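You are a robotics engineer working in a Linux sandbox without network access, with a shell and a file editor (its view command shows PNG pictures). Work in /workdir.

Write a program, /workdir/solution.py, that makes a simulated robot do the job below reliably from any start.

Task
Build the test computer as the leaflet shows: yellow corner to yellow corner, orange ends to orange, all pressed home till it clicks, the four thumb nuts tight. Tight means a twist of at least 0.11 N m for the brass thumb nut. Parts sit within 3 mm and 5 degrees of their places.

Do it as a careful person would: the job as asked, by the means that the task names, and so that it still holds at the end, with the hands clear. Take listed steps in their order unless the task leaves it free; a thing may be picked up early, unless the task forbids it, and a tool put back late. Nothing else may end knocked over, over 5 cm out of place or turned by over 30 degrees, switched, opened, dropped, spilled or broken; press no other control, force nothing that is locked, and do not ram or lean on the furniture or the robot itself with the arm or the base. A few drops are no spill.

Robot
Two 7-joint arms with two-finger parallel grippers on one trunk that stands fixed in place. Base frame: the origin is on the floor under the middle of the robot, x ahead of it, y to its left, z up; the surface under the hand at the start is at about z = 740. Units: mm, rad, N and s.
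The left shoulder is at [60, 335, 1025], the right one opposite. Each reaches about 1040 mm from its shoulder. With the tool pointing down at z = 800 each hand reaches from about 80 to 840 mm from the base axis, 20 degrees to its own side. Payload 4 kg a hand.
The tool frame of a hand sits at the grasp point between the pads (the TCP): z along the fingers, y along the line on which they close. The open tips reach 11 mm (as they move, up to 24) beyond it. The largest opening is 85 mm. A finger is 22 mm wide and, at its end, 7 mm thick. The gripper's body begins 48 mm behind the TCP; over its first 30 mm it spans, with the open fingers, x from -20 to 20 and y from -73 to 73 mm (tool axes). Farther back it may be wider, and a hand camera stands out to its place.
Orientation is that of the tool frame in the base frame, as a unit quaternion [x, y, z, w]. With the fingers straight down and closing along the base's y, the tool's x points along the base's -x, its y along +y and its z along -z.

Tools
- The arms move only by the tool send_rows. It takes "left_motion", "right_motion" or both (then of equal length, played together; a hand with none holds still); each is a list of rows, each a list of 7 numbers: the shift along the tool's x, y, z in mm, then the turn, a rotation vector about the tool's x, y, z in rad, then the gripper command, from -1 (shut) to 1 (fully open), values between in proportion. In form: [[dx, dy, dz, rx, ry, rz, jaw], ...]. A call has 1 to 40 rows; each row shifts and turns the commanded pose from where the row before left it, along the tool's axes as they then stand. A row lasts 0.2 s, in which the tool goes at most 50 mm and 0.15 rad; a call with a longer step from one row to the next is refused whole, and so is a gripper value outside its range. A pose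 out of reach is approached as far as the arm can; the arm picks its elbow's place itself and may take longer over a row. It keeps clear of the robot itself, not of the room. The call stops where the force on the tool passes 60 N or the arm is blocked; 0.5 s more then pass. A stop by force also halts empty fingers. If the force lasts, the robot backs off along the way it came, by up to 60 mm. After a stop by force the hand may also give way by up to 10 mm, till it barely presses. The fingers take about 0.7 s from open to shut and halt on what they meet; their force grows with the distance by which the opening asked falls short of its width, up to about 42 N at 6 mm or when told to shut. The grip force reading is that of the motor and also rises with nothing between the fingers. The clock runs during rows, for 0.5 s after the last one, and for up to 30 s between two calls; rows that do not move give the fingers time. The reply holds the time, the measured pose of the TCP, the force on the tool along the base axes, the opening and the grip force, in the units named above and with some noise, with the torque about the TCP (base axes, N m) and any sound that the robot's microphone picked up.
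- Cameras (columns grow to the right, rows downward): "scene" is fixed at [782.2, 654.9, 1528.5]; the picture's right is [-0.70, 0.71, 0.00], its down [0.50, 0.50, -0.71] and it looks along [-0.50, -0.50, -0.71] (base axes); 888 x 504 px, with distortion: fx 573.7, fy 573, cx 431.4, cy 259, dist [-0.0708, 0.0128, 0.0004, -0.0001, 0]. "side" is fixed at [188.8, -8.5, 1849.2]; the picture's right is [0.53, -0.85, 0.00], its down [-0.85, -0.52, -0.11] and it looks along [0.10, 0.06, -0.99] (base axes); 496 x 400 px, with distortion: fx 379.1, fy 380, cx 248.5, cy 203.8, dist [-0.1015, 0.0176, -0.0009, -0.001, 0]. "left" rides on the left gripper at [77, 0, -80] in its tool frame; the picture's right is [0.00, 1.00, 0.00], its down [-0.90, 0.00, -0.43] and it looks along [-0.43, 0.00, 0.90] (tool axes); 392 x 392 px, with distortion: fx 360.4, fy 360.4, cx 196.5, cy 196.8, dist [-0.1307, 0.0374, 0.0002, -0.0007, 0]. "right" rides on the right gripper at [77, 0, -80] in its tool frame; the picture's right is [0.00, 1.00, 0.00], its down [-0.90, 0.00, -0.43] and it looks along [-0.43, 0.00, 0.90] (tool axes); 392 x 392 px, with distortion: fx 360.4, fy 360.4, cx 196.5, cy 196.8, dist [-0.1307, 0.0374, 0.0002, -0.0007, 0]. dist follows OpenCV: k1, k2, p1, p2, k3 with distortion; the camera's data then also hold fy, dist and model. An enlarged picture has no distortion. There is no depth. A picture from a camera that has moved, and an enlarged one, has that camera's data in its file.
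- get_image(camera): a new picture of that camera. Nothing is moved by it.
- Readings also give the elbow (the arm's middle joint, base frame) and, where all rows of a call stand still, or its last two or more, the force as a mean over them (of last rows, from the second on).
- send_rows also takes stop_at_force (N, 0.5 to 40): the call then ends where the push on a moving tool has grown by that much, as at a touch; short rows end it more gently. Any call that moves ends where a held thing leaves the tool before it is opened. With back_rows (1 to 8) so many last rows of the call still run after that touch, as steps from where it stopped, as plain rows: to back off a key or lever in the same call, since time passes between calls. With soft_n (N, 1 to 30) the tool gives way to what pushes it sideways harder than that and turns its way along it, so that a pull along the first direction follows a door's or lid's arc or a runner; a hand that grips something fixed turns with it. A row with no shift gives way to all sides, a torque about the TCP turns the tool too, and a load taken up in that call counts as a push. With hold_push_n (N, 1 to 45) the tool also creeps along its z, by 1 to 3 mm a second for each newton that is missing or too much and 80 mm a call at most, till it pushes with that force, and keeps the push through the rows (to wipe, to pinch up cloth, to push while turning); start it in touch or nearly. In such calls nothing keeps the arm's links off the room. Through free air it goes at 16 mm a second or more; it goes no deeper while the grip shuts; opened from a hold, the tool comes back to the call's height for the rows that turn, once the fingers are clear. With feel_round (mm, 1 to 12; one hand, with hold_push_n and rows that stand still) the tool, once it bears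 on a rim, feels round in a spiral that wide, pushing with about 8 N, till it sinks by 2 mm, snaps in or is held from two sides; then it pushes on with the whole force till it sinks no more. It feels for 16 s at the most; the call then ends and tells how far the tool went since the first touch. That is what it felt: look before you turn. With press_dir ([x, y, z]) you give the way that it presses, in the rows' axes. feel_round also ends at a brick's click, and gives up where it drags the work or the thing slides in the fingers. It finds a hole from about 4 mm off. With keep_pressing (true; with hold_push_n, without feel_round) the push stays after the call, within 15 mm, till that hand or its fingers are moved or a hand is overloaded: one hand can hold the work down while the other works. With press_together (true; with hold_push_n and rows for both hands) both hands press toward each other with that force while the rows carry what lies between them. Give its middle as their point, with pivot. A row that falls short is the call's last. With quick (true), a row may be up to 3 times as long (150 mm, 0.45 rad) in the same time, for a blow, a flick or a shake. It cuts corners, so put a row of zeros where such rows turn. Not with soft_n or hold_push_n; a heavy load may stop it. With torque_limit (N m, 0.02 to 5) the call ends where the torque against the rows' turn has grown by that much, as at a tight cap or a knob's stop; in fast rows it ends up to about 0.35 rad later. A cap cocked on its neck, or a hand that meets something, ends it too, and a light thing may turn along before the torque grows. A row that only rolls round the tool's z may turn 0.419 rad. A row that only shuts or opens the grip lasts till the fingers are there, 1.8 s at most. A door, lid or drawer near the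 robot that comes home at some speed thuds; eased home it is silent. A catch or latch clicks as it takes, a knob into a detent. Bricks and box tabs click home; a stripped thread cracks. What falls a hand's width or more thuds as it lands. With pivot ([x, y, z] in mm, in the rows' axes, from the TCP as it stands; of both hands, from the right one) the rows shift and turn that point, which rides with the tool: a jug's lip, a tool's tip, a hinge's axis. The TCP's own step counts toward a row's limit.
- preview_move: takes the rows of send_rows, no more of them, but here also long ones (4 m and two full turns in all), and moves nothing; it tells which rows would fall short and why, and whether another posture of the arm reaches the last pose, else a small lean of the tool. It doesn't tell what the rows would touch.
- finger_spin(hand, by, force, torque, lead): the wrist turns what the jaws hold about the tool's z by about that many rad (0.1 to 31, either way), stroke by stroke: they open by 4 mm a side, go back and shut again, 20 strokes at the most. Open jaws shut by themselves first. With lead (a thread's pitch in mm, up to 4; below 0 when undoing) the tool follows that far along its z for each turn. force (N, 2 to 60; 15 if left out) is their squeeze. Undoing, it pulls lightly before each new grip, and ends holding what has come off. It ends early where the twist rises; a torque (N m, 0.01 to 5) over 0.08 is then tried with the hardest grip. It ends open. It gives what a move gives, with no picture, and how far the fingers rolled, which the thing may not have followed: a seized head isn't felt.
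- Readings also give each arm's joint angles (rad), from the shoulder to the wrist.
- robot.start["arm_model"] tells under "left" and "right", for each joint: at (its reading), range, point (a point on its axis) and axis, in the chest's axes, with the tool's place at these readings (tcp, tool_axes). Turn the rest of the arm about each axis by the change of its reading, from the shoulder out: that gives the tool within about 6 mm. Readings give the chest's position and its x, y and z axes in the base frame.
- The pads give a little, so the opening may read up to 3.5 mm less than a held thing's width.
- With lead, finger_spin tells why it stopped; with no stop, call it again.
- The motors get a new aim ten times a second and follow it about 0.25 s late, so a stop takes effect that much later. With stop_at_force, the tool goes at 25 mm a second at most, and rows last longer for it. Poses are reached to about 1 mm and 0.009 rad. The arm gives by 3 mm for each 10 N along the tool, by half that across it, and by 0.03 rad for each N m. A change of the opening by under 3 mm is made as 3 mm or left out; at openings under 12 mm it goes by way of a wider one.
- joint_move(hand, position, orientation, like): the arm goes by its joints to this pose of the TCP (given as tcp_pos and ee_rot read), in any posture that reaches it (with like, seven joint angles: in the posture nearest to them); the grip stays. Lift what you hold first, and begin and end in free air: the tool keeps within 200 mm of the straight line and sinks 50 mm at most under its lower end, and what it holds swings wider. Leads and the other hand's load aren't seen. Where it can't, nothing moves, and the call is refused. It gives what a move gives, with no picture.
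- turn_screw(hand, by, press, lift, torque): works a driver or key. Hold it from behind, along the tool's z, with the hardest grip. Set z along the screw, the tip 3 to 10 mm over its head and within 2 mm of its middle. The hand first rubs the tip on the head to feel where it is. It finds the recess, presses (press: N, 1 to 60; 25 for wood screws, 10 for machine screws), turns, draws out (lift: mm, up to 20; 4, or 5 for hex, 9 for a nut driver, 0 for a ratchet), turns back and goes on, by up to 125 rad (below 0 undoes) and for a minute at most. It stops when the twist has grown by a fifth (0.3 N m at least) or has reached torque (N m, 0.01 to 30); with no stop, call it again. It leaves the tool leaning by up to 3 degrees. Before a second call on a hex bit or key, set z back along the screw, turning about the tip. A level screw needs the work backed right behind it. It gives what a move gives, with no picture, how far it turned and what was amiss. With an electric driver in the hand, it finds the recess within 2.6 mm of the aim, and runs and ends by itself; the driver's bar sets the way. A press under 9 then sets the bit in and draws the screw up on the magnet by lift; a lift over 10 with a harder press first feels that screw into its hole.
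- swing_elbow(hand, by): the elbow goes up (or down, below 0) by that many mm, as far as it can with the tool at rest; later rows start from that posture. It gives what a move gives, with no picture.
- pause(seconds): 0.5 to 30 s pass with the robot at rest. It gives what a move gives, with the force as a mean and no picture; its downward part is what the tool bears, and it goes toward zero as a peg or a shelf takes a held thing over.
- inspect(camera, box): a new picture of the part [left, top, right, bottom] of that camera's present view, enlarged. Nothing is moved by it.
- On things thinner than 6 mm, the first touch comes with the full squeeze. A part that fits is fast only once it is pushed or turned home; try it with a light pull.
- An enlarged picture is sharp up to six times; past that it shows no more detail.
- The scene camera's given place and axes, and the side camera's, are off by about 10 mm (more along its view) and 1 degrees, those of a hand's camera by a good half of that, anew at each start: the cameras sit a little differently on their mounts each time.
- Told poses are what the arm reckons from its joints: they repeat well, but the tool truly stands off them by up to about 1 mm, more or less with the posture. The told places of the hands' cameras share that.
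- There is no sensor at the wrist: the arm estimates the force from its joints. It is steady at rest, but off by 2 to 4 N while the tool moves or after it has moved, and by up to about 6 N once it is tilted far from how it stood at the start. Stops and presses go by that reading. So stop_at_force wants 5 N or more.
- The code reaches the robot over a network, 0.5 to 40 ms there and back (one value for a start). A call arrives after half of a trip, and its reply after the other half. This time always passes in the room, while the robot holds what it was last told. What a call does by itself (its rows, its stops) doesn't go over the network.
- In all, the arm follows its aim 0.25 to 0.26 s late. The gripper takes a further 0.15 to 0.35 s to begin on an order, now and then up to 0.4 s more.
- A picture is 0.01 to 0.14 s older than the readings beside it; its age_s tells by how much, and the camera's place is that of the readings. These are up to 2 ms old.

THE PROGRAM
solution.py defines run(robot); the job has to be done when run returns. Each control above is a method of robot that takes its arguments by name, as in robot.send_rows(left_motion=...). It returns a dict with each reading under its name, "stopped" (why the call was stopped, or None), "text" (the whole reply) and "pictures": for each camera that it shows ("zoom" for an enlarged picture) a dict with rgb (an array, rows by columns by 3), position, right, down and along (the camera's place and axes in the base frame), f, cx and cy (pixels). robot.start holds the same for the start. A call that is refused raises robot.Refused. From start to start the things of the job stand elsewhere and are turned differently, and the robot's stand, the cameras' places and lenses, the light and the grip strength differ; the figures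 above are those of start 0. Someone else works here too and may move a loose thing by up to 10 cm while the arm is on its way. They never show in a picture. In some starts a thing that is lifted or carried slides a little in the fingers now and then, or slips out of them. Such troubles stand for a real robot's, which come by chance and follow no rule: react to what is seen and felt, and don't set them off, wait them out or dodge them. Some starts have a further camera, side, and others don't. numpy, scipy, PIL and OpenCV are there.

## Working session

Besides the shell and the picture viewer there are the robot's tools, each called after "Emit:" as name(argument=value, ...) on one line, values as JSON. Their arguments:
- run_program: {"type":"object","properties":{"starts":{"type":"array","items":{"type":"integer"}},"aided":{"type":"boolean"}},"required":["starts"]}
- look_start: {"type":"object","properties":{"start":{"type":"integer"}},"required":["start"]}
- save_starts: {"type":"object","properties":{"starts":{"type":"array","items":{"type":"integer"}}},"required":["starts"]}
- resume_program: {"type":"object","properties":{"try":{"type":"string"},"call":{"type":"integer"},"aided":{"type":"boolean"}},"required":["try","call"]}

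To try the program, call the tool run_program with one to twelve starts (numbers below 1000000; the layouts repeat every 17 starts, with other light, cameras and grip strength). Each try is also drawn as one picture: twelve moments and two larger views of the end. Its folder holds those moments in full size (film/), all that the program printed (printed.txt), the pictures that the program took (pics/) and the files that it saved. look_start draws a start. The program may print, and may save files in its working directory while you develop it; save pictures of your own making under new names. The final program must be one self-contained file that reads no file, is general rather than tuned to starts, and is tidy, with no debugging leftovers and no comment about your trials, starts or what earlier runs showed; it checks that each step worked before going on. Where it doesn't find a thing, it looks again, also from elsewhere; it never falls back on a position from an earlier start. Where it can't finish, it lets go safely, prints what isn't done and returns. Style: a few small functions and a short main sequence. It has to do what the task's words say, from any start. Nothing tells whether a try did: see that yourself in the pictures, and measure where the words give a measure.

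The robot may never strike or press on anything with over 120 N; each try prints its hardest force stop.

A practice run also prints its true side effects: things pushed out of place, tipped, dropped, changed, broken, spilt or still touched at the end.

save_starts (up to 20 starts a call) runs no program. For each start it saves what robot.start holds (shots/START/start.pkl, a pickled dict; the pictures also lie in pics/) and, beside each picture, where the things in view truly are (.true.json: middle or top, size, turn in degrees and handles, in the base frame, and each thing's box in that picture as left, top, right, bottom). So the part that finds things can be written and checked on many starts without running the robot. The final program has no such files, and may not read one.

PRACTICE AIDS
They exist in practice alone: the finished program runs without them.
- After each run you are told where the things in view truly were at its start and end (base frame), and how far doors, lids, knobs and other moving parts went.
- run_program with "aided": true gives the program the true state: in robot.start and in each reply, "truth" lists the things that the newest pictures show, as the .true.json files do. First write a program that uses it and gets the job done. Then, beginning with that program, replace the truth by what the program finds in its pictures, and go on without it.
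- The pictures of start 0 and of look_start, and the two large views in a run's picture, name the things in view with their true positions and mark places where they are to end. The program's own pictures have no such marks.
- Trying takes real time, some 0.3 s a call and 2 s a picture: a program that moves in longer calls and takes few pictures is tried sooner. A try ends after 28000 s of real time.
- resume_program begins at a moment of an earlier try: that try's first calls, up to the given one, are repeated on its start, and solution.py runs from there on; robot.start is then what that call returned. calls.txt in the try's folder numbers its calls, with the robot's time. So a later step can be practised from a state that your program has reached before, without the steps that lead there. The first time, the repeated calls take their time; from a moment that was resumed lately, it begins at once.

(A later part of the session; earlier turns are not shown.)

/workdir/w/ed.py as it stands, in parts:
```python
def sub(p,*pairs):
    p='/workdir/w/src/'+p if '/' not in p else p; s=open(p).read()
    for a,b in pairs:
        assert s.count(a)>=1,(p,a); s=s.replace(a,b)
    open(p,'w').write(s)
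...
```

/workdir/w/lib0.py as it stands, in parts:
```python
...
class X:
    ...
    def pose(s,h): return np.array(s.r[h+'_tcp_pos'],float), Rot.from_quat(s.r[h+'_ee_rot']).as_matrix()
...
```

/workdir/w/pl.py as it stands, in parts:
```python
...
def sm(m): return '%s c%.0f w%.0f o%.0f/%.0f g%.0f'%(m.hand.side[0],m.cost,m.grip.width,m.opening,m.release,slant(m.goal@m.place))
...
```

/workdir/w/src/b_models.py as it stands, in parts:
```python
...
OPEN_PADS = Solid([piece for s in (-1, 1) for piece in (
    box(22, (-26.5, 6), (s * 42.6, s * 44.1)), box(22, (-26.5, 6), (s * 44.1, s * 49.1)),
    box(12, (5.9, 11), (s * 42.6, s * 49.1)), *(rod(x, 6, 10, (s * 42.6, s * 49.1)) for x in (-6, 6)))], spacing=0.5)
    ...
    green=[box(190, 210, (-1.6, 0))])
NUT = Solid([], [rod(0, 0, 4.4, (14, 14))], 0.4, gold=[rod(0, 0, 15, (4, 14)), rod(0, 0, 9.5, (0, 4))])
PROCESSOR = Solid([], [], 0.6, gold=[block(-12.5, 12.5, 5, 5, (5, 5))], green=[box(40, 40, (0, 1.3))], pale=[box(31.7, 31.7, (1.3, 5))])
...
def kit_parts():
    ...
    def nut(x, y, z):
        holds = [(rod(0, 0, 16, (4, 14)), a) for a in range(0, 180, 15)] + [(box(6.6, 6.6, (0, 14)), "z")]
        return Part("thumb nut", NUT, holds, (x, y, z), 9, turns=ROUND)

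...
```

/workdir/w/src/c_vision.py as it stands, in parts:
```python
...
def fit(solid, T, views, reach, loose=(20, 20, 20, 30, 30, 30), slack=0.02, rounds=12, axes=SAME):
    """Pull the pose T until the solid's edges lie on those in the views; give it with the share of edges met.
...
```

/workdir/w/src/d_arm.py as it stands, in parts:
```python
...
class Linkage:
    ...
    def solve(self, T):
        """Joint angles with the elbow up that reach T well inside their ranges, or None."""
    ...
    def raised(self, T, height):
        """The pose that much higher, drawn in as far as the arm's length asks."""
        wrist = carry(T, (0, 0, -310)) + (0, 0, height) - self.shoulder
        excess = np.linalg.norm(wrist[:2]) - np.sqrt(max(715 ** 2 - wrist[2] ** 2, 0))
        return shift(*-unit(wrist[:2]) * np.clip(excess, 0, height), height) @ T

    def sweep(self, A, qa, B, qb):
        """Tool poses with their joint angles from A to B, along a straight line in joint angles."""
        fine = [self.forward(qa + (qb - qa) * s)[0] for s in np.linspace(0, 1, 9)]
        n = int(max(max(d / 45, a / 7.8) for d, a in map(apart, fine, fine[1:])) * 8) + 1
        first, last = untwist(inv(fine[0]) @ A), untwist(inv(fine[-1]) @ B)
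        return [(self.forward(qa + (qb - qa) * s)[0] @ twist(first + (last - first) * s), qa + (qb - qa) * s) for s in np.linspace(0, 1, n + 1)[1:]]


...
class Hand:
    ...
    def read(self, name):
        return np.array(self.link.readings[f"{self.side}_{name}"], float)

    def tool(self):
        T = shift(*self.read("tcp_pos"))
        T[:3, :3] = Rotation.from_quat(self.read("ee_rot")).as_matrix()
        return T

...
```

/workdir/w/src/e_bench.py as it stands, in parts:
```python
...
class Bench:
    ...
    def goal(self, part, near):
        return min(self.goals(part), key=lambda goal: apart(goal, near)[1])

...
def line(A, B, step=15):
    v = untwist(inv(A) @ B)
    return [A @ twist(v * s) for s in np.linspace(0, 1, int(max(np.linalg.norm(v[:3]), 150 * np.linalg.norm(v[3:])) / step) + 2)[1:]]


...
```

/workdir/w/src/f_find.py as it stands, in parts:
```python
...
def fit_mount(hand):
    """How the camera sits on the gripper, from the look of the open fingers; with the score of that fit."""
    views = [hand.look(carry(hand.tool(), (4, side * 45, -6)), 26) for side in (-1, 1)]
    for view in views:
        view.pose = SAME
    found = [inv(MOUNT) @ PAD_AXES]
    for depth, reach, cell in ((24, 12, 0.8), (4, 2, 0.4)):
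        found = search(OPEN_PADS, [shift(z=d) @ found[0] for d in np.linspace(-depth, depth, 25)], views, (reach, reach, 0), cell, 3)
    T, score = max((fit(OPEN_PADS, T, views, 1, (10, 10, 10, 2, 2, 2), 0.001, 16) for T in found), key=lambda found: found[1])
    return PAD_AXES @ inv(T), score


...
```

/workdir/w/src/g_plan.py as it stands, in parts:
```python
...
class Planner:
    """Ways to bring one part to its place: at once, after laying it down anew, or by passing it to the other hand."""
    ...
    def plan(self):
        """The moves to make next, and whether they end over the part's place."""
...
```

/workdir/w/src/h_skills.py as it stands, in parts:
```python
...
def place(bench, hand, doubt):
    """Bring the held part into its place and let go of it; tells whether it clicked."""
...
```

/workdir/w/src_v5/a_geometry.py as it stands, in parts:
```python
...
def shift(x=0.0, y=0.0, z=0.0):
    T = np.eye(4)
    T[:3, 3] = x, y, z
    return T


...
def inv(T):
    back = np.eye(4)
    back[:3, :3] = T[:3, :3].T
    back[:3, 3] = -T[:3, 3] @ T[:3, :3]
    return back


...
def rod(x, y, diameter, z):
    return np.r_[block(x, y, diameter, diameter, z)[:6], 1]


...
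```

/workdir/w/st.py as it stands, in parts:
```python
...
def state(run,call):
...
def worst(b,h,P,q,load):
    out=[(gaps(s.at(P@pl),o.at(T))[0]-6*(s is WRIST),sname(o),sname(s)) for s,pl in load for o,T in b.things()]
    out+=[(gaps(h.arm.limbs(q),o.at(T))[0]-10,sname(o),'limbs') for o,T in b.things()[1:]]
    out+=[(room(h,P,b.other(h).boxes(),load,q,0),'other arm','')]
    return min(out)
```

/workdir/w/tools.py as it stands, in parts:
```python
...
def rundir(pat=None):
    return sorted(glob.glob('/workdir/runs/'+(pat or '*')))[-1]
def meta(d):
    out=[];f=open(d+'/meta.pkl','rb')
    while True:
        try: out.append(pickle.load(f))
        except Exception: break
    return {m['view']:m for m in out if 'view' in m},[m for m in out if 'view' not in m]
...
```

View /workdir/w/a.png

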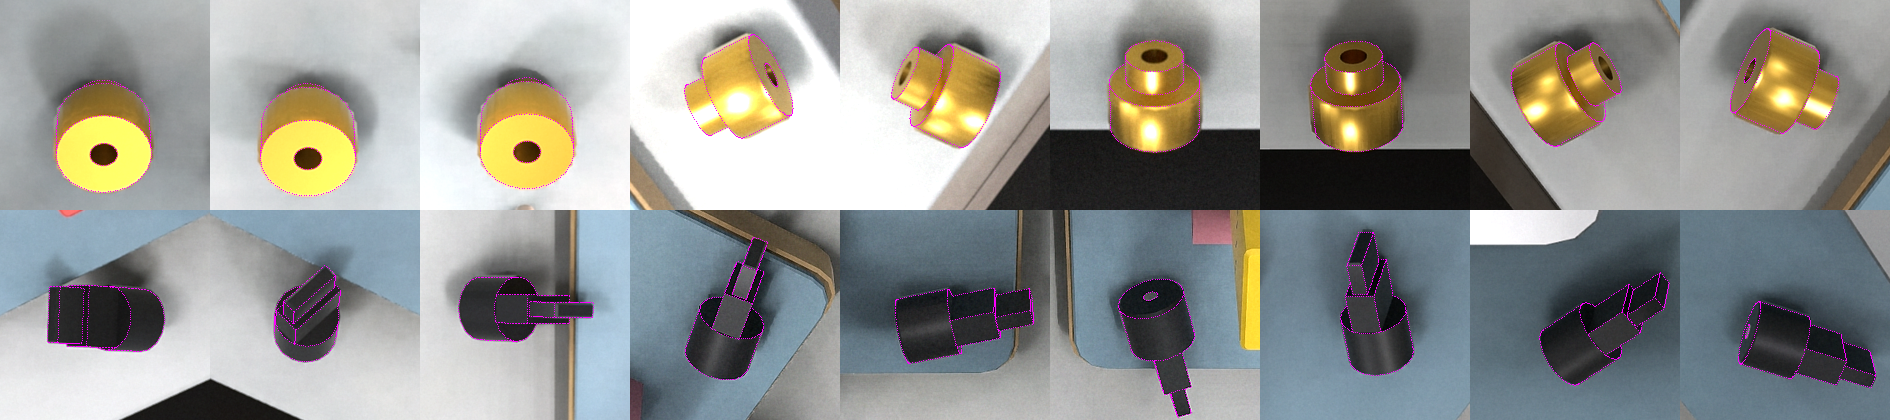

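```bash
cd /workdir; python3 - <<'E'
exec(open('/workdir/w/ed.py').read())
sub('b_models.py',("gold=[rod(0, 0, 15, (4, 14)), rod(0, 0, 9.5, (0, 4))]","gold=[rod(0, 0, 15, (5, 14)), rod(0, 0, 9.5, (0, 5))]"),("rod(0, 0, 16, (4, 14))","rod(0, 0, 16, (5, 14))"))
sub('f_find.py',("""    T, score = max((fit(OPEN_PADS, T, views, 1, (10, 10, 10, 2, 2, 2), 0.001, 16) for T in found), key=lambda found: found[1])
""","""    guesses = [T @ shift(y=along) for T in found for along in (-5, 0, 5)]
    T, score = max((fit(OPEN_PADS, T, views, 1, (10, 10, 10, 2, 2, 2), 0.001, 16) for T in guesses), key=lambda found: found[1])
"""))
E
for s in 67 31 35; do echo == $s; grep -B3 "no free way" runs/026_start$s/log.txt | grep -v "watch\|^--" | cut -c1-165 | awk '!s[substr($0,index($0,"]"))]++' | head -14; done
```

```text
== 67
[273 355 c42]   release thumb nut [  6.7 260.1 -18.7] tilt 89 F [-0.8  0.3  0. ] w 15.6
[291 378 c47]   recognise thumb nut gold 182 [ -3. 260.] 3 views 0.45 L 1 [  6.5 260.2 -19.5] tilt 90 mid [397.4 177.2 758.8]
[291 378 c49]   plan thumb nut [  6.5 260.2 -19.5] tilt 90 ready slant 61 right cost 16.2 w 16 open 30/25 slant at goal 30
[293 388 c50]   TROUBLE travel no free way for the right arm
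[312 410 c55]   recognise thumb nut gold 193 [ -0. 258.] 3 views 0.45 L 1 [  6.6 260.1 -19.5] tilt 90 mid [397.5 177.1 758.9]
[312 410 c57]   plan thumb nut [  6.6 260.1 -19.5] tilt 90 ready slant 61 right cost 16.3 w 16 open 30/25 slant at goal 30
[330 440 c63]   recognise thumb nut gold 188 [ -3. 261.] 3 views 0.46 L 1 [  6.5 260.  -19.7] tilt 90 mid [397.4 177.1 758.6]
[330 440 c65]   plan thumb nut [  6.5 260.  -19.7] tilt 90 ready slant 60 right cost 15.8 w 16 open 30/25 slant at goal 30
[349 470 c73]   plan thumb nut [  6.7 260.1 -19.5] tilt 90 ready slant 60 right cost 15.8 w 16 open 30/25 slant at goal 30
[354 488 c73]   refit grasp NUT moved [-0.3  0.7  0. ] [ 0.  -0.3 -0.2] score 0.52
[359 495 c73]   grasped thumb nut width 15.6 of 16.0
[383 529 c79]   recognise thumb nut gold 187 [ -3. 260.] 3 views 0.44 L 1 [  6.5 259.5 -19.5] tilt 90 mid [397.4 176.3 758.9]
[383 529 c79]   plan thumb nut [  6.5 259.5 -19.5] tilt 90 ready slant 61 right cost 15.7 w 16 open 30/25 slant at goal 30
[697 1048 c129]   release beeper module [-28.3 259.3 -21.6] tilt 90 F [-0.1  2.7  1.7] w 11.9
== 31
[1019 1534 c307]   plan wireless module [-160.3 -169.3  -24.2] tilt 90 DETOUR slant 30 right cost 16.1 w 33 open 47/47 slant at goal 60
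[1023 1549 c307]   refit grasp WIRELESS moved [ 0.1 -0.6  0.9] [-0.4 -0.2  0.3] score 0.64
[1028 1556 c307]   grasped wireless module width 33.1 of 33.4
[1030 1559 c308]   TROUBLE travel no free way for the right arm
[1033 1564 c308]   refit check_hold WIRELESS moved [-0.3 -0.1 -0. ] [-0.3  0.5 -0.1] score 0.62
[1041 1572 c309]   side check 3 views 0.57 [ 0.3 -0.  -0.5] [-0.3  0.8 -0.2]
[1063 1611 c319]   plan wireless module [-159.2 -169.   -24. ] tilt 90 DETOUR slant 30 right cost 14.4 w 33 open 47/47 slant at goal 60
[1067 1628 c320]   refit grasp WIRELESS moved [-0.5  0.4  0.8] [ 0.  -0.2 -0.3] score 0.59
[1129 1745 c344]   grasped wireless module width 30.0 of 29.7
[1136 1755 c344]   refit check_hold WIRELESS moved [-0.3  0.   0. ] [ 0.2 -0.3  0.4] score 0.54
[1144 1769 c345]   side check 3 views 0.56 [-0.3 -0.1 -0.7] [-0.1  1.9  0.2]
== 35
[876 1495 c381]   plan tower cooler [  75.2 -212.   -22.8] tilt 35 ready slant 40 right cost 5.8 w 40 open 54/54 slant at goal 20
[879 1500 c381]   refit grasp COOLER moved [ 0.3 -0.4  0. ] [-0.1 -0.   0.4] score 0.62
[884 1508 c381]   grasped tower cooler width 40.0 of 40.2
[886 1511 c381]   TROUBLE travel no free way for the right arm
[907 1536 c395]   plan tower cooler [  75.6 -211.2  -22.6] tilt 36 ready slant 40 right cost 7.7 w 40 open 54/54 slant at goal 20
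[911 1554 c395]   refit grasp COOLER moved [-0.  -0.1 -0.2] [ 0.1 -0.   0.1] score 0.58
```

```bash
cd /workdir; cat > w/t27.py <<'E'
exec(open('/workdir/w/st.py').read())
def explain(b,h,T):
    start,load,q=h.tool(),h.load(),h.read('joint angles'); qT=h.arm.solve(T)
    print('  q',q,'->',qT,'z',start[2,3],T[2,3],'ends',worst(b,h,start,q,load),worst(b,h,T,qT,load))
    for level in min(start[2,3],T[2,3])+np.arange(0,360,40):
        A,B=(h.arm.raised(P,max(level-P[2,3],0)) for P in (start,T))
        qa,qb=q if level<=start[2,3] else h.arm.solve(A),h.arm.solve(B)
        if qa is None or qb is None: print('  %.0f'%level,'IK',qa is None,qb is None); continue
        f=lambda w:'%.1f %s %s'%w
        print('  %.0f'%level,'up',f(min(worst(b,h,P,qa,load) for P in line(start,A))),'| across',f(min(worst(b,h,P,a,load) for P,a in h.arm.sweep(A,qa,B,qb))),'| down',f(min(worst(b,h,P,qb,load) for P in line(B,T))))
def lastpose(run,name,call):
    return [m['T'] for m in meta(rundir(run))[1] if 'label' in m and 'recognise_'+name in m['label'] and int(m['label'].split('_')[0])<=call][-1]
if __name__=='__main__':
  b=state('026_start67',293); p=b.parts[2]; p.pose=lastpose('026_start67','NUT',293)
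  m=Planner(b,p).plan()[0][0]; print(sm(m)); explain(b,m.hand,p.pose@m.place@shift(z=-50))
  for run,k,c0,c1,name in (('026_start31',7,1019,1030,'WIRELESS'),('026_start35',13,876,886,None)):
    b=state(run,c0); p=b.parts[k]
    if name: p.pose=lastpose(run,name,c0)
    m=Planner(b,p).plan()[0][0]; print(sm(m)); T0=p.pose
    b2=state(run,c1); h=b2.hands[m.hand.side=='right']; p=b2.parts[k]; p.pose=None; h.part,h.held=p,inv(m.place)
    explain(b2,h,shift(z=25)@m.goal@m.place)
E
python3 w/t27.py | cut -c1-200
```

```text
r c16 w16 o30/25 g30
  q [-0.45  0.05 -0.05  1.65  0.01  1.44  2.12] -> [ 1.56  1.06  0.    1.59  1.31  1.13 -2.44] z 1096.549816909064 799.6330790549331 ends (np.float64(30.0), 'BEEPER', 'limbs') (np.float64(6.1137622759
  800 up 30.0 BEEPER limbs | across -0.2 other arm  | down 6.1 other arm 
  840 up 30.0 BEEPER limbs | across -8.4 other arm  | down -6.3 other arm 
  880 up 30.0 BEEPER limbs | across -8.7 other arm  | down -8.3 other arm 
  920 up 30.0 BEEPER limbs | across -9.9 other arm  | down -9.9 other arm 
  960 up 30.0 BEEPER limbs | across -8.1 other arm  | down -10.8 other arm 
  1000 up 30.0 BEEPER limbs | across -7.3 other arm  | down -11.5 other arm 
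  1040 up 30.0 BEEPER limbs | across -6.0 other arm  | down -11.4 other arm 
  1080 up 30.0 BEEPER limbs | across -6.1 other arm  | down -10.6 other arm 
  1120 up 30.0 BEEPER limbs | across -7.0 other arm  | down -9.0 other arm 
r c16 w33 o47/47 g60
  q [ 0.9   0.63 -0.46  2.15  0.73  1.02  0.12] -> [ 1.33  1.22  0.    1.1   1.31  1.06 -2.19] z 823.1520772744217 800.6317953995317 ends (np.float64(26.723309840355995), 'BOARD', '?') (np.float64(20.
  801 up 26.7 BOARD ? | across -22.9 PLATE WIRELESS | down 20.4 HOLDERS WRIST
  841 up 30.0 BEEPER limbs | across -8.5 BOARD WIRELESS | down 20.4 HOLDERS WRIST
  881 up 30.0 BEEPER limbs | across 20.4 other arm  | down 20.4 HOLDERS WRIST
  921 up 30.0 BEEPER limbs | across 18.6 other arm  | down 18.6 other arm 
  961 up 30.0 BEEPER limbs | across 16.7 other arm  | down 16.7 other arm 
  1001 up 30.0 BEEPER limbs | across 14.9 other arm  | down 14.9 other arm 
  1041 up 30.0 BEEPER limbs | across 13.0 other arm  | down 13.0 other arm 
  1081 up 30.0 BEEPER limbs | across 11.2 other arm  | down 11.2 other arm 
  1121 up 30.0 BEEPER limbs | across 9.3 other arm  | down 9.3 other arm 
r c6 w40 o54/54 g20
  q [-0.18  1.06 -0.54  0.97 -0.03  1.7   1.2 ] -> [ 0.67  0.68  0.    1.37 -0.23  1.36  2.55] z 890.4014196198541 914.2648088323465 ends (np.float64(24.107714263539094), 'FAN', 'COOLER') (np.float64(
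  890 up 24.1 FAN COOLER | across -21.2 PLATE COOLER | down 11.3 BOOT_STICK COOLER
  930 up 24.1 FAN COOLER | across -10.7 PLATE COOLER | down 11.3 BOOT_STICK COOLER
  970 up 24.1 FAN COOLER | across 7.3 PLATE COOLER | down 11.3 BOOT_STICK COOLER
  1010 IK True False
  1050 IK True False
  1090 IK True False
  1130 IK True True
  1170 IK True True
  1210 IK True True
```

```bash
cd /workdir; ls; ls runs | tail -20; wc -l w/src/*; cat w/build.sh
```

```text
__pycache__
pics
runs
shots
solution.py
start0
w
022_start9
023_start18
023_start23
023_start27
024_start17
024_start19
024_start20
024_start21
024_start22
024_start24
024_start25
025_start27
026_start26
026_start28
026_start29
026_start31
026_start32
026_start35
026_start38
026_start67
  175 w/src/a_geometry.py
  177 w/src/b_models.py
  236 w/src/c_vision.py
  196 w/src/d_arm.py
  146 w/src/e_bench.py
  201 w/src/f_find.py
  126 w/src/g_plan.py
  226 w/src/h_skills.py
   72 w/src/z_main.py
 1555 total
#!/bin/bash
# build.sh [flags as python] -> solution.py = src + dev (+ flags);  build.sh final -> src only
cd /workdir
if [ "$1" = final ]; then cat w/src/*.py > solution.py; else { cat w/src/*.py w/dev.py; for a in "$@"; do if [ -f "$a" ]; then cat "$a"; else echo "$a"; fi; done; } > solution.py; fi
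python3 -m py_compile solution.py
```

```bash
cd /workdir; cat w/src/e_bench.py w/src/g_plan.py
```

```text
# ---------------------------------------------------------------- the bench and the ways across it

BRUSH = 1.2  # by how much a fingertip may brush the mat or the table
ALOFT = 895  # the height from which an empty hand passes over the tallest part


class Bench:
    """What is known so far: the frame of the seated board, the parts and the hands."""

    def __init__(self, robot):
        self.link = Link(robot)
        self.hands = [Hand(self.link, side) for side in ("left", "right")]
        self.parts, self.frame = kit_parts(), None
        self.leaflet = LEAFLET_STRIP, shift(200, 0, TABLE) @ turn("y", -66)
        self.board, self.active = self.parts[0], None
        for hand in self.hands:
            self.other(hand).barred = np.vstack([hand.arm.limbs(REST), BERTH.at(hand.arm.forward(REST)[0])])

    def other(self, hand):
        return self.hands[hand is self.hands[0]]

    def things(self, *without):
        """Solids with their poses: the furnishings and the parts that lie or sit somewhere."""
        known = [(TRUNK, SAME)] + [(p.solid, p.pose) for p in self.parts if p.pose is not None and p not in without]
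        if self.frame is None:
            return known + [(UNSEEN, SAME)]
        fixed = (PLATE, SAME), (HOLDERS, SAME), (FLOORING, shift(z=-BRUSH)), (FURNITURE, SAME), self.leaflet
        return known + [(solid, self.frame @ T) for solid, T in fixed]

    def carried(self, *without):
        return [(solid, hand.tool() @ T) for hand in self.hands for solid, T in hand.load(hand.part not in without)]

    def obstacles(self, *without):
        return np.vstack([solid.at(T) for solid, T in self.things(*without)])

    def goals(self, part):
        return [(self.board.pose if self.board.seated else self.frame) @ part.seat @ turn("z", degrees) for degrees in part.turns]

    def goal(self, part, near):
        return min(self.goals(part), key=lambda goal: apart(goal, near)[1])

    def likelihood(self, part, T):
        """A factor for how well a part can be at T: neither sunk into a known thing nor afloat."""
        pieces, obstacles = part.solid.at(T), self.obstacles(part)
        core = pieces[[pieces[:, 3:6].prod(1).argmax()]]
        core[:, 3:6] *= 0.4
        sunk = gaps(core, obstacles)[0] < 0 and np.any(np.array(apart(T, self.goal(part, T))) > (10, 20))
        return 0.3 if sunk else 0.6 if gaps(pieces, obstacles)[0] > 4 else 1

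    def screens(self, hand, point, radius, *without):
        """The pieces of known things that may hide a ball round the point from the hand's camera."""
        eye, near = (hand.tool() @ hand.mount)[:3, 3], []
        for solid, T in self.things(*without) + self.carried(*without):
            start, end = carry(inv(T), [eye, point])
            line = np.linspace(start, end, 12)[:, None]
            away = np.linalg.norm(np.maximum(np.abs(line - solid.pieces[:, :3]) - solid.pieces[:, 3:6], 0), axis=2)
            close = (away < np.linspace(10, radius + 10, 12)[:, None]).any(0)
            if close.any() and solid not in (FLOORING, FURNITURE, UNSEEN, WRIST, *without):
                near.append((Solid(solid.pieces[close]), T))
        return near

    def look(self, hand, point, radius, *without):
        return hand.look(point, radius, self.screens(hand, point, radius * 1.4, *without))


def clearance(T, obstacles, load):
    return min(gaps(solid.at(T @ place), obstacles)[0] - 6 * (solid is WRIST) for solid, place in load)


def room(hand, T, obstacles, load, q=None, own=3):
    """The least gap round the load and the arm with the tool at T; below zero if out of reach."""
    gap = clearance(T, obstacles, load)
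    if gap > -1:
        q = hand.arm.solve(T) if q is None else q
        gap = -99 if q is None else min(gap, gaps(hand.arm.limbs(q), obstacles[own:])[0] - 10)
    return gap


def posture(hand, T, obstacles):
    """The joint angles at T, if the arm is clear there of things and of the other's resting place, and can rise and back off."""
    q = hand.arm.solve(T)
    if q is not None and gaps(limbs := hand.arm.limbs(q), obstacles[3:]) > 12 and gaps(np.vstack([limbs, WRIST.at(T)]), hand.barred) > 15:
        if all(hand.arm.solve(P) is not None for P in (hand.arm.raised(T, 40), T @ shift(z=-50))):
            return q
    return None


def effort(hand, *postures):
    """How much the arm has to swing to go through these postures, and to reach across the trunk."""
    swings = np.abs(np.diff([hand.read("joint angles"), *postures], axis=0)).max(1)
    return swings.sum() + 15 * sum(max(q[0] - 0.55, 0) for q in postures)


def line(A, B, step=15):
    v = untwist(inv(A) @ B)
    return [A @ twist(v * s) for s in np.linspace(0, 1, int(max(np.linalg.norm(v[:3]), 150 * np.linalg.norm(v[3:])) / step) + 2)[1:]]


def route(bench, hand, T):
    """Tool poses that lead to T, up and over whatever is in between; None if there is no such way."""
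    start, load, q, obstacles = hand.tool(), hand.load(), hand.read("joint angles"), bench.obstacles()
    other, ends = bench.other(hand).boxes(), ((start, q), (T, hand.arm.solve(T)))
    tight = [min(room(hand, P, obstacles, load, angles), 10) - 1 for P, angles in ends]
    parted = min(25, *(room(hand, P, other, load, angles, 0) - 1 for P, angles in ends))

    def free(P, angles, need=None):
        need = need or min(20, *(gap + max(apart(P, end)[0] - 15, 0) / 8 for gap, end in zip(tight, (start, T))))
        return room(hand, P, obstacles, load, angles) > need and room(hand, P, other, load, angles, 0) > parted

    aloft = ALOFT if not hand.part and apart(start, T)[0] > 100 else 0
    for level in sorted(min(start[2, 3], T[2, 3]) + np.arange(0, 360, 20), key=lambda level: level < aloft) if tight[1] > -2 else ():
        A, B = (hand.arm.raised(P, max(level - P[2, 3], 0)) for P in (start, T))
        qa, qb = q if level <= start[2, 3] else hand.arm.solve(A), hand.arm.solve(B)
        if qa is not None and qb is not None:
            across = hand.arm.sweep(A, qa, B, qb)
            plumb = [(P, qa, min(tight[0], 2.5)) for P in line(start, A)] + [(P, qb, min(tight[1], 2.5)) for P in line(B, T)]
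            if all(free(*step) for step in across + plumb):
                return [A, *(P for P, _ in across), T]
    return None


def park(bench, hand):
    if apart(hand.tool(), hand.resting_place())[0] > 20:
        hand.cross(route(bench, hand, hand.resting_place()) or [])


def travel(bench, hand, T):
    """Bring the tool to T through free air, with the other arm out of the way unless it holds something."""
    if hand.arm.solve(T) is None:
        raise Trouble(f"out of the {hand.side} arm's reach")
    bench.active = hand
    if not bench.other(hand).part:
        park(bench, bench.other(hand))
    if room(hand, T, bench.other(hand).boxes(), hand.load(), own=0) < 2:
        raise Trouble("the other arm is in the way")
    for _ in range(3):
        way = route(bench, hand, T)
        if way is None:
            raise Trouble(f"no free way for the {hand.side} arm")
        hand.cross(way)
        distance, angle = apart(hand.tool(), T)
        if distance < 3 and angle < 2:
            return
    raise Trouble(f"the {hand.side} arm did not arrive")


# ---------------------------------------------------------------- choosing grips

Move = collections.namedtuple("Move", "cost hand grip place opening goal release")
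Way = collections.namedtuple("Way", "cost moves ready")


def access(T, moves, width, obstacles):
    """For each shift of the tool from T: what the tightness round a thing of that width costs, and the best opening."""
    def gap(solid, place=SAME):
        return gaps(solid.at(T @ place), obstacles, moves @ T[:3, :3].T)

    behind = np.minimum(gap(WRIST), gap(WRIST, shift(z=-45))) - 6
    openings = np.clip(width + np.array([14, 9, 5]), 12, 85)
    spare = np.array([np.minimum(behind, gap(fingers(width, opening))) if behind.max() > 0.5 else behind for opening in openings])
    costs = np.where(spare > 0.5, 2 / np.maximum(spare, 0.5) + 12 / (openings - width)[:, None], np.inf)
    hidden = gap(SIGHT, shift(z=-15) @ SIGHT_PLACE) < 0
    return costs.min(0) + 3 * hidden + max(slant(T @ SIGHT_PLACE) - 45, 0) / 15, openings[costs.argmin(0)]


def steady_attitudes(solid):
    """Those of the solid's square attitudes in which it stays put on a flat top."""
    weights = solid.pieces[:, 3:6].prod(1)
    for R in (SAME, turn("x", 90), turn("x", -90), turn("y", 90), turn("y", -90)):
        corners = carry(R, solid.corners - weights @ solid.pieces[:, :3] / weights.sum())
        feet = corners[corners[:, 2] < corners[:, 2].min() + 1]
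        if min(*-feet[:, :2].min(0), *feet[:, :2].max(0)) > -0.2 * feet[0, 2]:
            yield R


def cheapest(options, count):
    return min(itertools.islice(options, count), key=lambda option: option.cost, default=None)


class Planner:
    """Ways to bring one part to its place: at once, after laying it down anew, or by passing it to the other hand."""

    def __init__(self, bench, part, *extra):
        self.bench, self.part, self.goals = bench, part, bench.goals(part)
        self.obstacles, self.known = np.vstack([bench.obstacles(part), *extra]), {}

    def access(self, pose, grip):
        key = grip, pose.tobytes()
            self.known[key] = access(pose @ grip.pose, grip.shifts[0], grip.width, self.obstacles)

    def moves(self, start, goals, care=20):
        """Moves with one grip from start to one of the goals, the less leaning ones first."""
        options = [(grip.cost + (lean / 40) ** 2 + (slant(goal @ grip.pose) / care) ** 2, grip, goal)
                   for grip in self.part.grips if (lean := slant(start @ grip.pose)) < 66 for goal in goals if slant(goal @ grip.pose) < 71]
        for cost, grip, goal in sorted(options, key=lambda option: option[0]):
            if not len(grip.shifts[0]) or np.isinf(self.access(start, grip)[0]).all():
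                continue
            (taking, openings), (leaving, releases) = self.access(start, grip), self.access(goal, grip)
            costs = cost + grip.shifts[1] + taking + leaving
            k = costs.argmin()
            place = grip.pose @ shift(*grip.shifts[0][k])
            for hand in self.bench.hands if np.isfinite(costs[k]) else ():
                postures = [posture(hand, pose @ place, self.obstacles) for pose in (start, goal)]
                if all(q is not None for q in postures):
                    yield Move(costs[k] + effort(hand, *postures) / 6, hand, grip, place, openings[k], goal, releases[k])

    def rests(self, like):
        """Poses on free parts of the mat, steady or in the attitude of the given pose."""
        solid, frame = self.part.solid, self.bench.frame
        clutter = np.vstack([other.at(T) for other, T in self.bench.things(self.part) if other is not FLOORING])
        spots = np.array(list(itertools.product(range(-120, 140, 20), range(-380, 380, 20), [MAT]))) @ frame[:3, :3].T
        free = gaps(Solid([box(2 * solid.radius + 20, 2 * solid.radius + 20, (0, 60))]).at(frame), clutter, spots)
        free += 40 * (free > 0) - np.linalg.norm(frame[:3, 3] + spots - like[:3, 3], axis=1) / 20
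        for _ in range(4):
            spot = spots[free.argmax()]
            free[np.linalg.norm(spots - spot, axis=1) < 130] -= 99
            for yaw, R in itertools.product(range(0, 360, 45), [shift(*-like[:3, 3]) @ like, *steady_attitudes(solid)]):
                T = turn("z", yaw) @ R @ shift(*-solid.middle)
                yield shift(*frame[:3, 3] + spot) @ shift(z=0.5 - carry(T, solid.corners)[:, 2].min()) @ T

    def lay_downs(self, start):
        return filter(None, (cheapest(self.moves(start, [rest], 40), 4) for rest in self.rests(start)))

    def meeting(self, *moves):
        """A pose of the part in which both hands reach their grips with their arms clear of each other; or None."""
        poses = shift(450, 0, 1000) @ attitudes(360)[::5] @ shift(*-self.part.solid.middle)
        strain = sum((((poses @ move.place @ shift(z=-310))[:, :3, 3] - move.hand.arm.shoulder - (330, 0, 150)) ** 2).sum(1) for move in moves)
        for pose in poses[np.argsort(strain)[:100]]:
            if all(clearance(pose @ move.place, self.obstacles, bare(0, 85)) > 15 for move in moves):
                postures = [posture(move.hand, pose @ move.place, self.obstacles) for move in moves]
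                if all(q is not None for q in postures) and gaps(*(move.hand.arm.limbs(q) for move, q in zip(moves, postures))) > 30:
                    return pose
        return None

    def directly(self, start):
        return (Way(move.cost, [move], True) for move in self.moves(start, self.goals))

    def by_regrip(self, start):
        for first in self.lay_downs(start):
            if then := cheapest(self.directly(first.goal), 4):
                yield Way(first.cost + then.cost, [first], False)

    def by_handover(self, start):
        for first, goal in itertools.product(itertools.islice(self.moves(start, [start], 90), 40), self.goals[:2]):
            release = min(first.grip.width + 12, 85)
            giver = np.vstack([solid.at(goal @ first.place @ shift(z=-back)) for solid, _ in bare(first.grip.width, release) for back in (0, 25, 50)])
            giver[:, 3:6] += 2.5
            second = cheapest((move for move in Planner(self.bench, self.part, giver).moves(goal, [goal]) if move.hand is not first.hand), 4)
            meeting = second and self.meeting(first, second)
            if meeting is not None:
                yield Way(first.cost + second.cost, [first._replace(goal=meeting, release=release), second], True)

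    def by_trial(self, start):
        """Lay the part down more upright or more in the open; the fingers may turn it as they close."""
        middle = shift(*carry(start, self.part.solid.middle))
        for degrees in (0, -15, 15, -30, 30):
            skew = inv(start) @ middle @ turn("z", degrees) @ inv(middle) @ start
            for move in self.lay_downs(start @ skew):
                yield Way(move.cost + 60 + abs(degrees) - 10 * move.goal[2, 2], [move._replace(place=skew @ move.place, goal=move.goal @ inv(skew))], False)

    def plan(self):
        """The moves to make next, and whether they end over the part's place."""
        ways = []
        for options, count, enough in ((self.directly, 24, 26), (self.by_regrip, 12, 45), (self.by_handover, 6, 80), (self.by_trial, 24, np.inf)):
            ways += itertools.islice(options(self.part.pose), count)
            if ways and cheapest(ways, None).cost < enough:
                return cheapest(ways, None)[1:]
        raise Trouble(f"no way was found to get hold of the {self.part.name}")
```

```bash
cd /workdir; cat w/src/h_skills.py w/src/z_main.py
```

```text
# ---------------------------------------------------------------- taking hold and letting go

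RESTING, FIXED, UPRIGHT = (5, 5, 0.05, 1, 1, 5), (1, 1, 0.1, 0.1, 0.1, 0.2), (2, 2, 0.05, 0.1, 0.1, 0.1)


def approach(bench, hand, T, opening):
    hand.set_jaws(min(opening, hand.opening))
    travel(bench, hand, T)
    hand.set_jaws(opening)


def withdraw(hand, opening):
    """Open the fingers and back off along them; a held part stays where it is."""
    part, tool, hand.part = hand.part, hand.tool(), None
    if part:
        part.pose = tool @ hand.held
    hand.set_jaws(opening)
    hand.follow([tool @ shift(z=-12)], stride=6, rest=0)
    hand.follow([tool @ shift(z=-50)], stride=20, rest=2)


def grasp(bench, part, move):
    """Close the hand on the part after a last look at it."""
    hand, grip = move.hand, move.grip
    approach(bench, hand, part.pose @ move.place @ shift(z=-50), move.opening)
    pose, score = refit(bench, hand, part.solid, part.pose, RESTING, 5, [part], hand.tool() if bench.other(hand).part else SAME)
    if score < SEEN:
        grip.cost += 1
        raise Trouble(f"the {part.name} is not where it was")
    T = pose @ move.place
    for side in (0, 0.7, -0.7):
        hand.settle(T @ shift(y=side, z=-36))
        blocked = hand.feel(T @ shift(y=side), 9, 3) and apart(hand.tool(), T)[0] > 2
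        if not blocked:
            hand.set_jaws(0)
            break
    if blocked or not -4 < hand.read("width") - grip.width < 3:
        grip.cost += 4
        withdraw(hand, move.opening)
        raise Trouble(f"the fingers missed the {part.name}")
    hand.part, hand.move, hand.held = part, move, inv(move.place)
    hand.held[[0, 2], 3] += (inv(hand.tool()) @ T)[[0, 2], 3]


def take(bench, part, move):
    grasp(bench, part, move)
    part.lose()
    hand, T = move.hand, move.hand.tool()
    if hand.feel(shift(z=part.travel + 4) @ T, 25, 3):
        withdraw(hand, move.opening)
        part.seated = apart(part.last, bench.goal(part, part.last))[0] < 2
        raise Trouble(f"the {part.name} is fast")
    hand.follow([shift(z=part.travel + 40) @ T], stride=24)


def hand_over(bench, first, second):
    giver, part = first.hand, first.hand.part
    travel(bench, giver, first.goal @ inv(giver.held))
    giver.follow([])
    check_hold(bench, giver, True)
    part.pose = giver.tool() @ giver.held
    try:
        grasp(bench, part, second)
        withdraw(giver, first.release)
    finally:
        part.pose = None


def set_down(bench, hand, pose, opening):
    part, T = hand.part, pose @ inv(hand.held)
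    travel(bench, hand, shift(z=25) @ T)
    hand.feel(shift(z=-2) @ T, 7, 2)
    withdraw(hand, opening)
    part.lose()


def put_away(bench, hand):
    """Lay the held part back where it was taken, or else on a free part of the mat."""
    planner = Planner(bench, hand.part)
    for pose in itertools.chain([shift(z=1) @ hand.part.last], planner.rests(hand.part.last)):
        T = pose @ inv(hand.held)
        (cost,), (opening,) = access(T, np.zeros((1, 3)), hand.move.grip.width, planner.obstacles)
        if hand.part and np.isfinite(cost) and posture(hand, T, planner.obstacles) is not None:
            with contextlib.suppress(Trouble):
                return set_down(bench, hand, pose, opening)


def check_hold(bench, hand, doubt):
    """Measure how the part sits in the fingers; where that is in doubt, with the other camera as well."""
    part, tool, roll = hand.part, hand.tool(), 10 if hand.move.grip.rolls else 0.7
    solid, was = part.solid, tool @ hand.held
    T, score = refit(bench, hand, solid, was, (2, 0.15, 0.05, roll, 2, roll), 2, [part], tool @ SIGHT_PLACE)
    distance, angle = apart(was @ shift(*solid.middle), T @ shift(*solid.middle))
    if doubt or score < SEEN or distance > 1.5 or angle > 3 + roll:
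        point, radius, pinch = carry(was, solid.middle), solid.radius + 15, tool @ shift(z=tip_reach(hand.move.grip.width) - 5)
        views = [bench.look(hand, point, radius, part), *survey(bench, point, radius, 2, part, slants=(70, 55, 85, 40))]
        slips = [pinch @ turn("y", degrees) @ inv(pinch) @ was for degrees in range(-40, 41, 2)]
        guesses = [T, *search(solid, slips, views, (10, 0, 14), solid.radius / 50 + 0.4, 4, tool)]
        T, score = max((fit(solid, guess, views, 1.5, (5, 0.15, 5, roll, 10, roll), 0.3, 16, tool) for guess in guesses), key=lambda found: found[1])
    if score > 0.7 * SEEN:
        hand.held = inv(tool) @ T


# ---------------------------------------------------------------- fitting and pressing home

PUSH = 30  # the force that presses a part home
ENTERED = 3.2  # the height over its seat under which a part has entered its socket
NUT_REST = 4.7  # the height over its seat at which a nut comes to rest on its stud


def aim(bench, hand, doubt):
    """Hover over the held part's place and find that place anew; gives the part's pose there."""
    part, goal = hand.part, bench.goal(hand.part, hand.move.goal)
    for rise, unsure in ((70, True), (0, False))[not doubt:]:
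        travel(bench, hand, shift(z=part.travel + 18 + rise) @ goal @ inv(hand.held))
        hand.follow([])
        check_hold(bench, hand, unsure)
    if part.solid is NUT:
        T, score = refit(bench, hand, STUD, goal, UPRIGHT, 2.5, [bench.board, PLATE])
        return shift(z=NUT_REST) @ (T if score > SEEN else goal)
    base = next(other for other in bench.parts if other.solid is (COOLER if part.solid is FAN else BOARD))
    if base is not part:
        T, score = refit(bench, hand, base.solid, base.pose, FIXED, 1.5, [base], focus=(goal[:3, 3], 80))
        if score > SEEN:
            return T @ inv(base.pose) @ goal
    return goal


def place(bench, hand, doubt):
    """Bring the held part into its place and let go of it; tells whether it clicked."""
    def height():
        return hand.tool()[2, 3] - T[2, 3]

    def unclicked():
        return part.presses and bench.link.clicks == clicks

    part, clicks, goal = hand.part, bench.link.clicks, aim(bench, hand, doubt)
    T = goal @ inv(hand.held)
    if room(hand, T, bench.obstacles(), hand.load(False)) < -1.5:
        raise Trouble(f"the {part.name} has slid too far in the fingers")
    travel(bench, hand, shift(z=part.travel + 14) @ T)
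    hand.settle(shift(z=part.travel + 2.5) @ T)
    hand.feel(shift(z=-8) @ T, 11 if part.presses else 7)
    if unclicked() and height() > ENTERED:
        hand.send([np.zeros(6)] * 2, hold_push_n=PUSH, feel_round=2.5, press_dir=list(-hand.tool()[2, :3]))
    elif unclicked():
        hand.feel(shift(z=-PUSH / 2) @ hand.tool(), PUSH - 4)
    if (unclicked() or not part.presses) and abs(off := height()) > (ENTERED + 0.8 if part.presses else 2.2):
        hand.follow([shift(z=part.travel + 18) @ T], stride=8)
        raise Trouble(f"the {part.name} stays {off:.1f} mm off its seat")
    withdraw(hand, hand.move.release)
    part.pose = goal
    return not unclicked()


def press(bench, part):
    """Press the part home with the fingertips, till it clicks."""
    obstacles, clicks = bench.obstacles(part), bench.link.clicks
    poses = [(hand, part.pose @ place, width) for hand in bench.hands for place, width in part.presses]
    ways = [(effort(hand, q) + (hand is not bench.active), hand, T, width) for hand, T, width in poses
            if clearance(T, obstacles, bare(width, width)) > 1 and (q := posture(hand, T, obstacles)) is not None]
    if not ways:
        raise Trouble(f"no room to press the {part.name}")
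    _, hand, T, width = min(ways, key=lambda way: way[0])
    approach(bench, hand, shift(z=25) @ T, width)
    for force in (PUSH, PUSH + 10):
        if bench.link.clicks == clicks:
            hand.settle(shift(z=7) @ T)
            hand.feel(shift(z=-force / 2) @ T, force)
    hand.follow([shift(z=35) @ T], stride=12)
    if bench.link.clicks == clicks:
        raise Trouble(f"the {part.name} did not click")


def check_seat(bench, part):
    goal = part.pose
    confirm(bench, part)
    if part.pose is None or np.any(np.array(apart(part.pose, goal)) > (2, 3)):
        raise Trouble(f"the {part.name} is not in its place")


# ---------------------------------------------------------------- tightening

def free_swing(hand, pose, obstacles):
    """The longest run of upright grips that the hand can roll through clockwise round a nut."""
    poses = [pose @ turn("z", -a) @ shift(z=9.7 + tip_reach(16)) @ DOWN for a in range(0, 360, 8)]
    free = [clearance(T, obstacles, bare(14, 24)) > 2 and posture(hand, T, obstacles) is not None for T in poses]
    runs = [[T for _, T in run] for ok, run in itertools.groupby(zip(free * 2, poses * 2), key=lambda pair: pair[0]) if ok]
    return max(runs, key=len, default=[])[:30]


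def run_down(hand, stroke, total):
    """Roll a nut on in strokes, with a grip so light that it slips once the nut bears."""
    n, rows = int(stroke / 0.41) + 1, []
    for opening, sign in ((13.5, 1), (24, -1)):
        rows += [[0, 0, 0, 0, 0, sign * stroke / n * (i > 0), opening / 42.5 - 1] for i in range(n + 1)]
    strokes, batch = int(total / stroke) + 1, 40 // len(rows)
    for done in range(0, strokes, batch):
        if hand.link.act("send_rows", **{f"{hand.side}_motion": rows * min(batch, strokes - done)})["stopped"]:
            raise Trouble("the hand was stopped while it turned a nut")


def tighten(bench, nut):
    seat = shift(*nut.pose[:2, 3], bench.goals(nut)[0][2, 3])
    hand, swing = max(((hand, free_swing(hand, seat, bench.obstacles(nut))) for hand in bench.hands),
                      key=lambda way: len(way[1]) + 4 * (way[0] is bench.active))
    if len(swing) < 4:
        raise Trouble("no room to turn the nut")
    approach(bench, hand, shift(z=30) @ swing[0], 24)
    pose, score = refit(bench, hand, NUT, nut.pose, UPRIGHT, 3, [nut])
    if score < SEEN:
        raise Trouble("the nut is not on its stud")
    start, stroke = shift(*(pose - seat)[:2, 3]) @ swing[0], np.radians(8 * (len(swing) - 1))
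    for total in (44, 8, 8, 16):
        hand.settle(start)
        run_down(hand, stroke, total)
        hand.settle(start)
        tight = "twist" in str(bench.link.act("finger_spin", hand=hand.side, by=min(stroke, 1.2), force=20, torque=0.16, lead=0.7)["stopped"])
        if tight:
            break
    withdraw(hand, 25)
    if not tight:
        raise Trouble("the nut does not come tight")
    nut.pose = seat


# ---------------------------------------------------------------- the job

def holder(bench):
    return next((hand for hand in bench.hands if hand.part), None)


def fetch(bench, part):
    """Get the part into a hand, with a grip that suits its place."""
    watch(bench)
    for _ in range(4):
        locate(bench, [part])
        if part.pose is None:
            raise Trouble(f"the {part.name} was not found")
        moves, ready = Planner(bench, part).plan()
        take(bench, part, moves[0])
        if len(moves) > 1:
            hand_over(bench, *moves)
        if ready:
            return
        set_down(bench, moves[0].hand, moves[0].goal, moves[0].release)
    raise Trouble(f"the {part.name} does not come to lie well")


def mount(bench, part, doubt):
    if not holder(bench):
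        fetch(bench, part)
    clicked = place(bench, holder(bench), doubt)
    if part.solid is NUT:
        tighten(bench, part)
    elif not part.presses:
        check_seat(bench, part)
    elif not clicked:
        press(bench, part)
    part.seated = True


def build_in(bench, part):
    """Mount a part; after a mishap look again and start over, with a fresh grip every other time."""
    for attempt in range(1, 11):
        try:
            mount(bench, part, doubt=holder(bench) is not None)
        except Trouble as trouble:
            print(f"Attempt {attempt}: {trouble}.")
        if part.seated:
            return
        if holder(bench) and attempt % 2 == 0:
            holder(bench).move.grip.cost += 4
            put_away(bench, holder(bench))
        part.lose()
    raise Trouble(f"the {part.name} could not be mounted")


def run(robot):
    bench = Bench(robot)
    try:
        for hand in bench.hands:
            calibrate(hand)
        find_kit(bench)
        find_leaflet(bench)
        take_stock(bench)
        for part in bench.parts:
            build_in(bench, part)
        print("The computer is built.")
    except Trouble as trouble:
        print(f"Stopped: {trouble}. Not mounted: {', '.join(part.name for part in bench.parts if not part.seated)}.")
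        if holder(bench):
            put_away(bench, holder(bench))
    for hand in bench.hands:
        with contextlib.suppress(Trouble):
            park(bench, hand)
```

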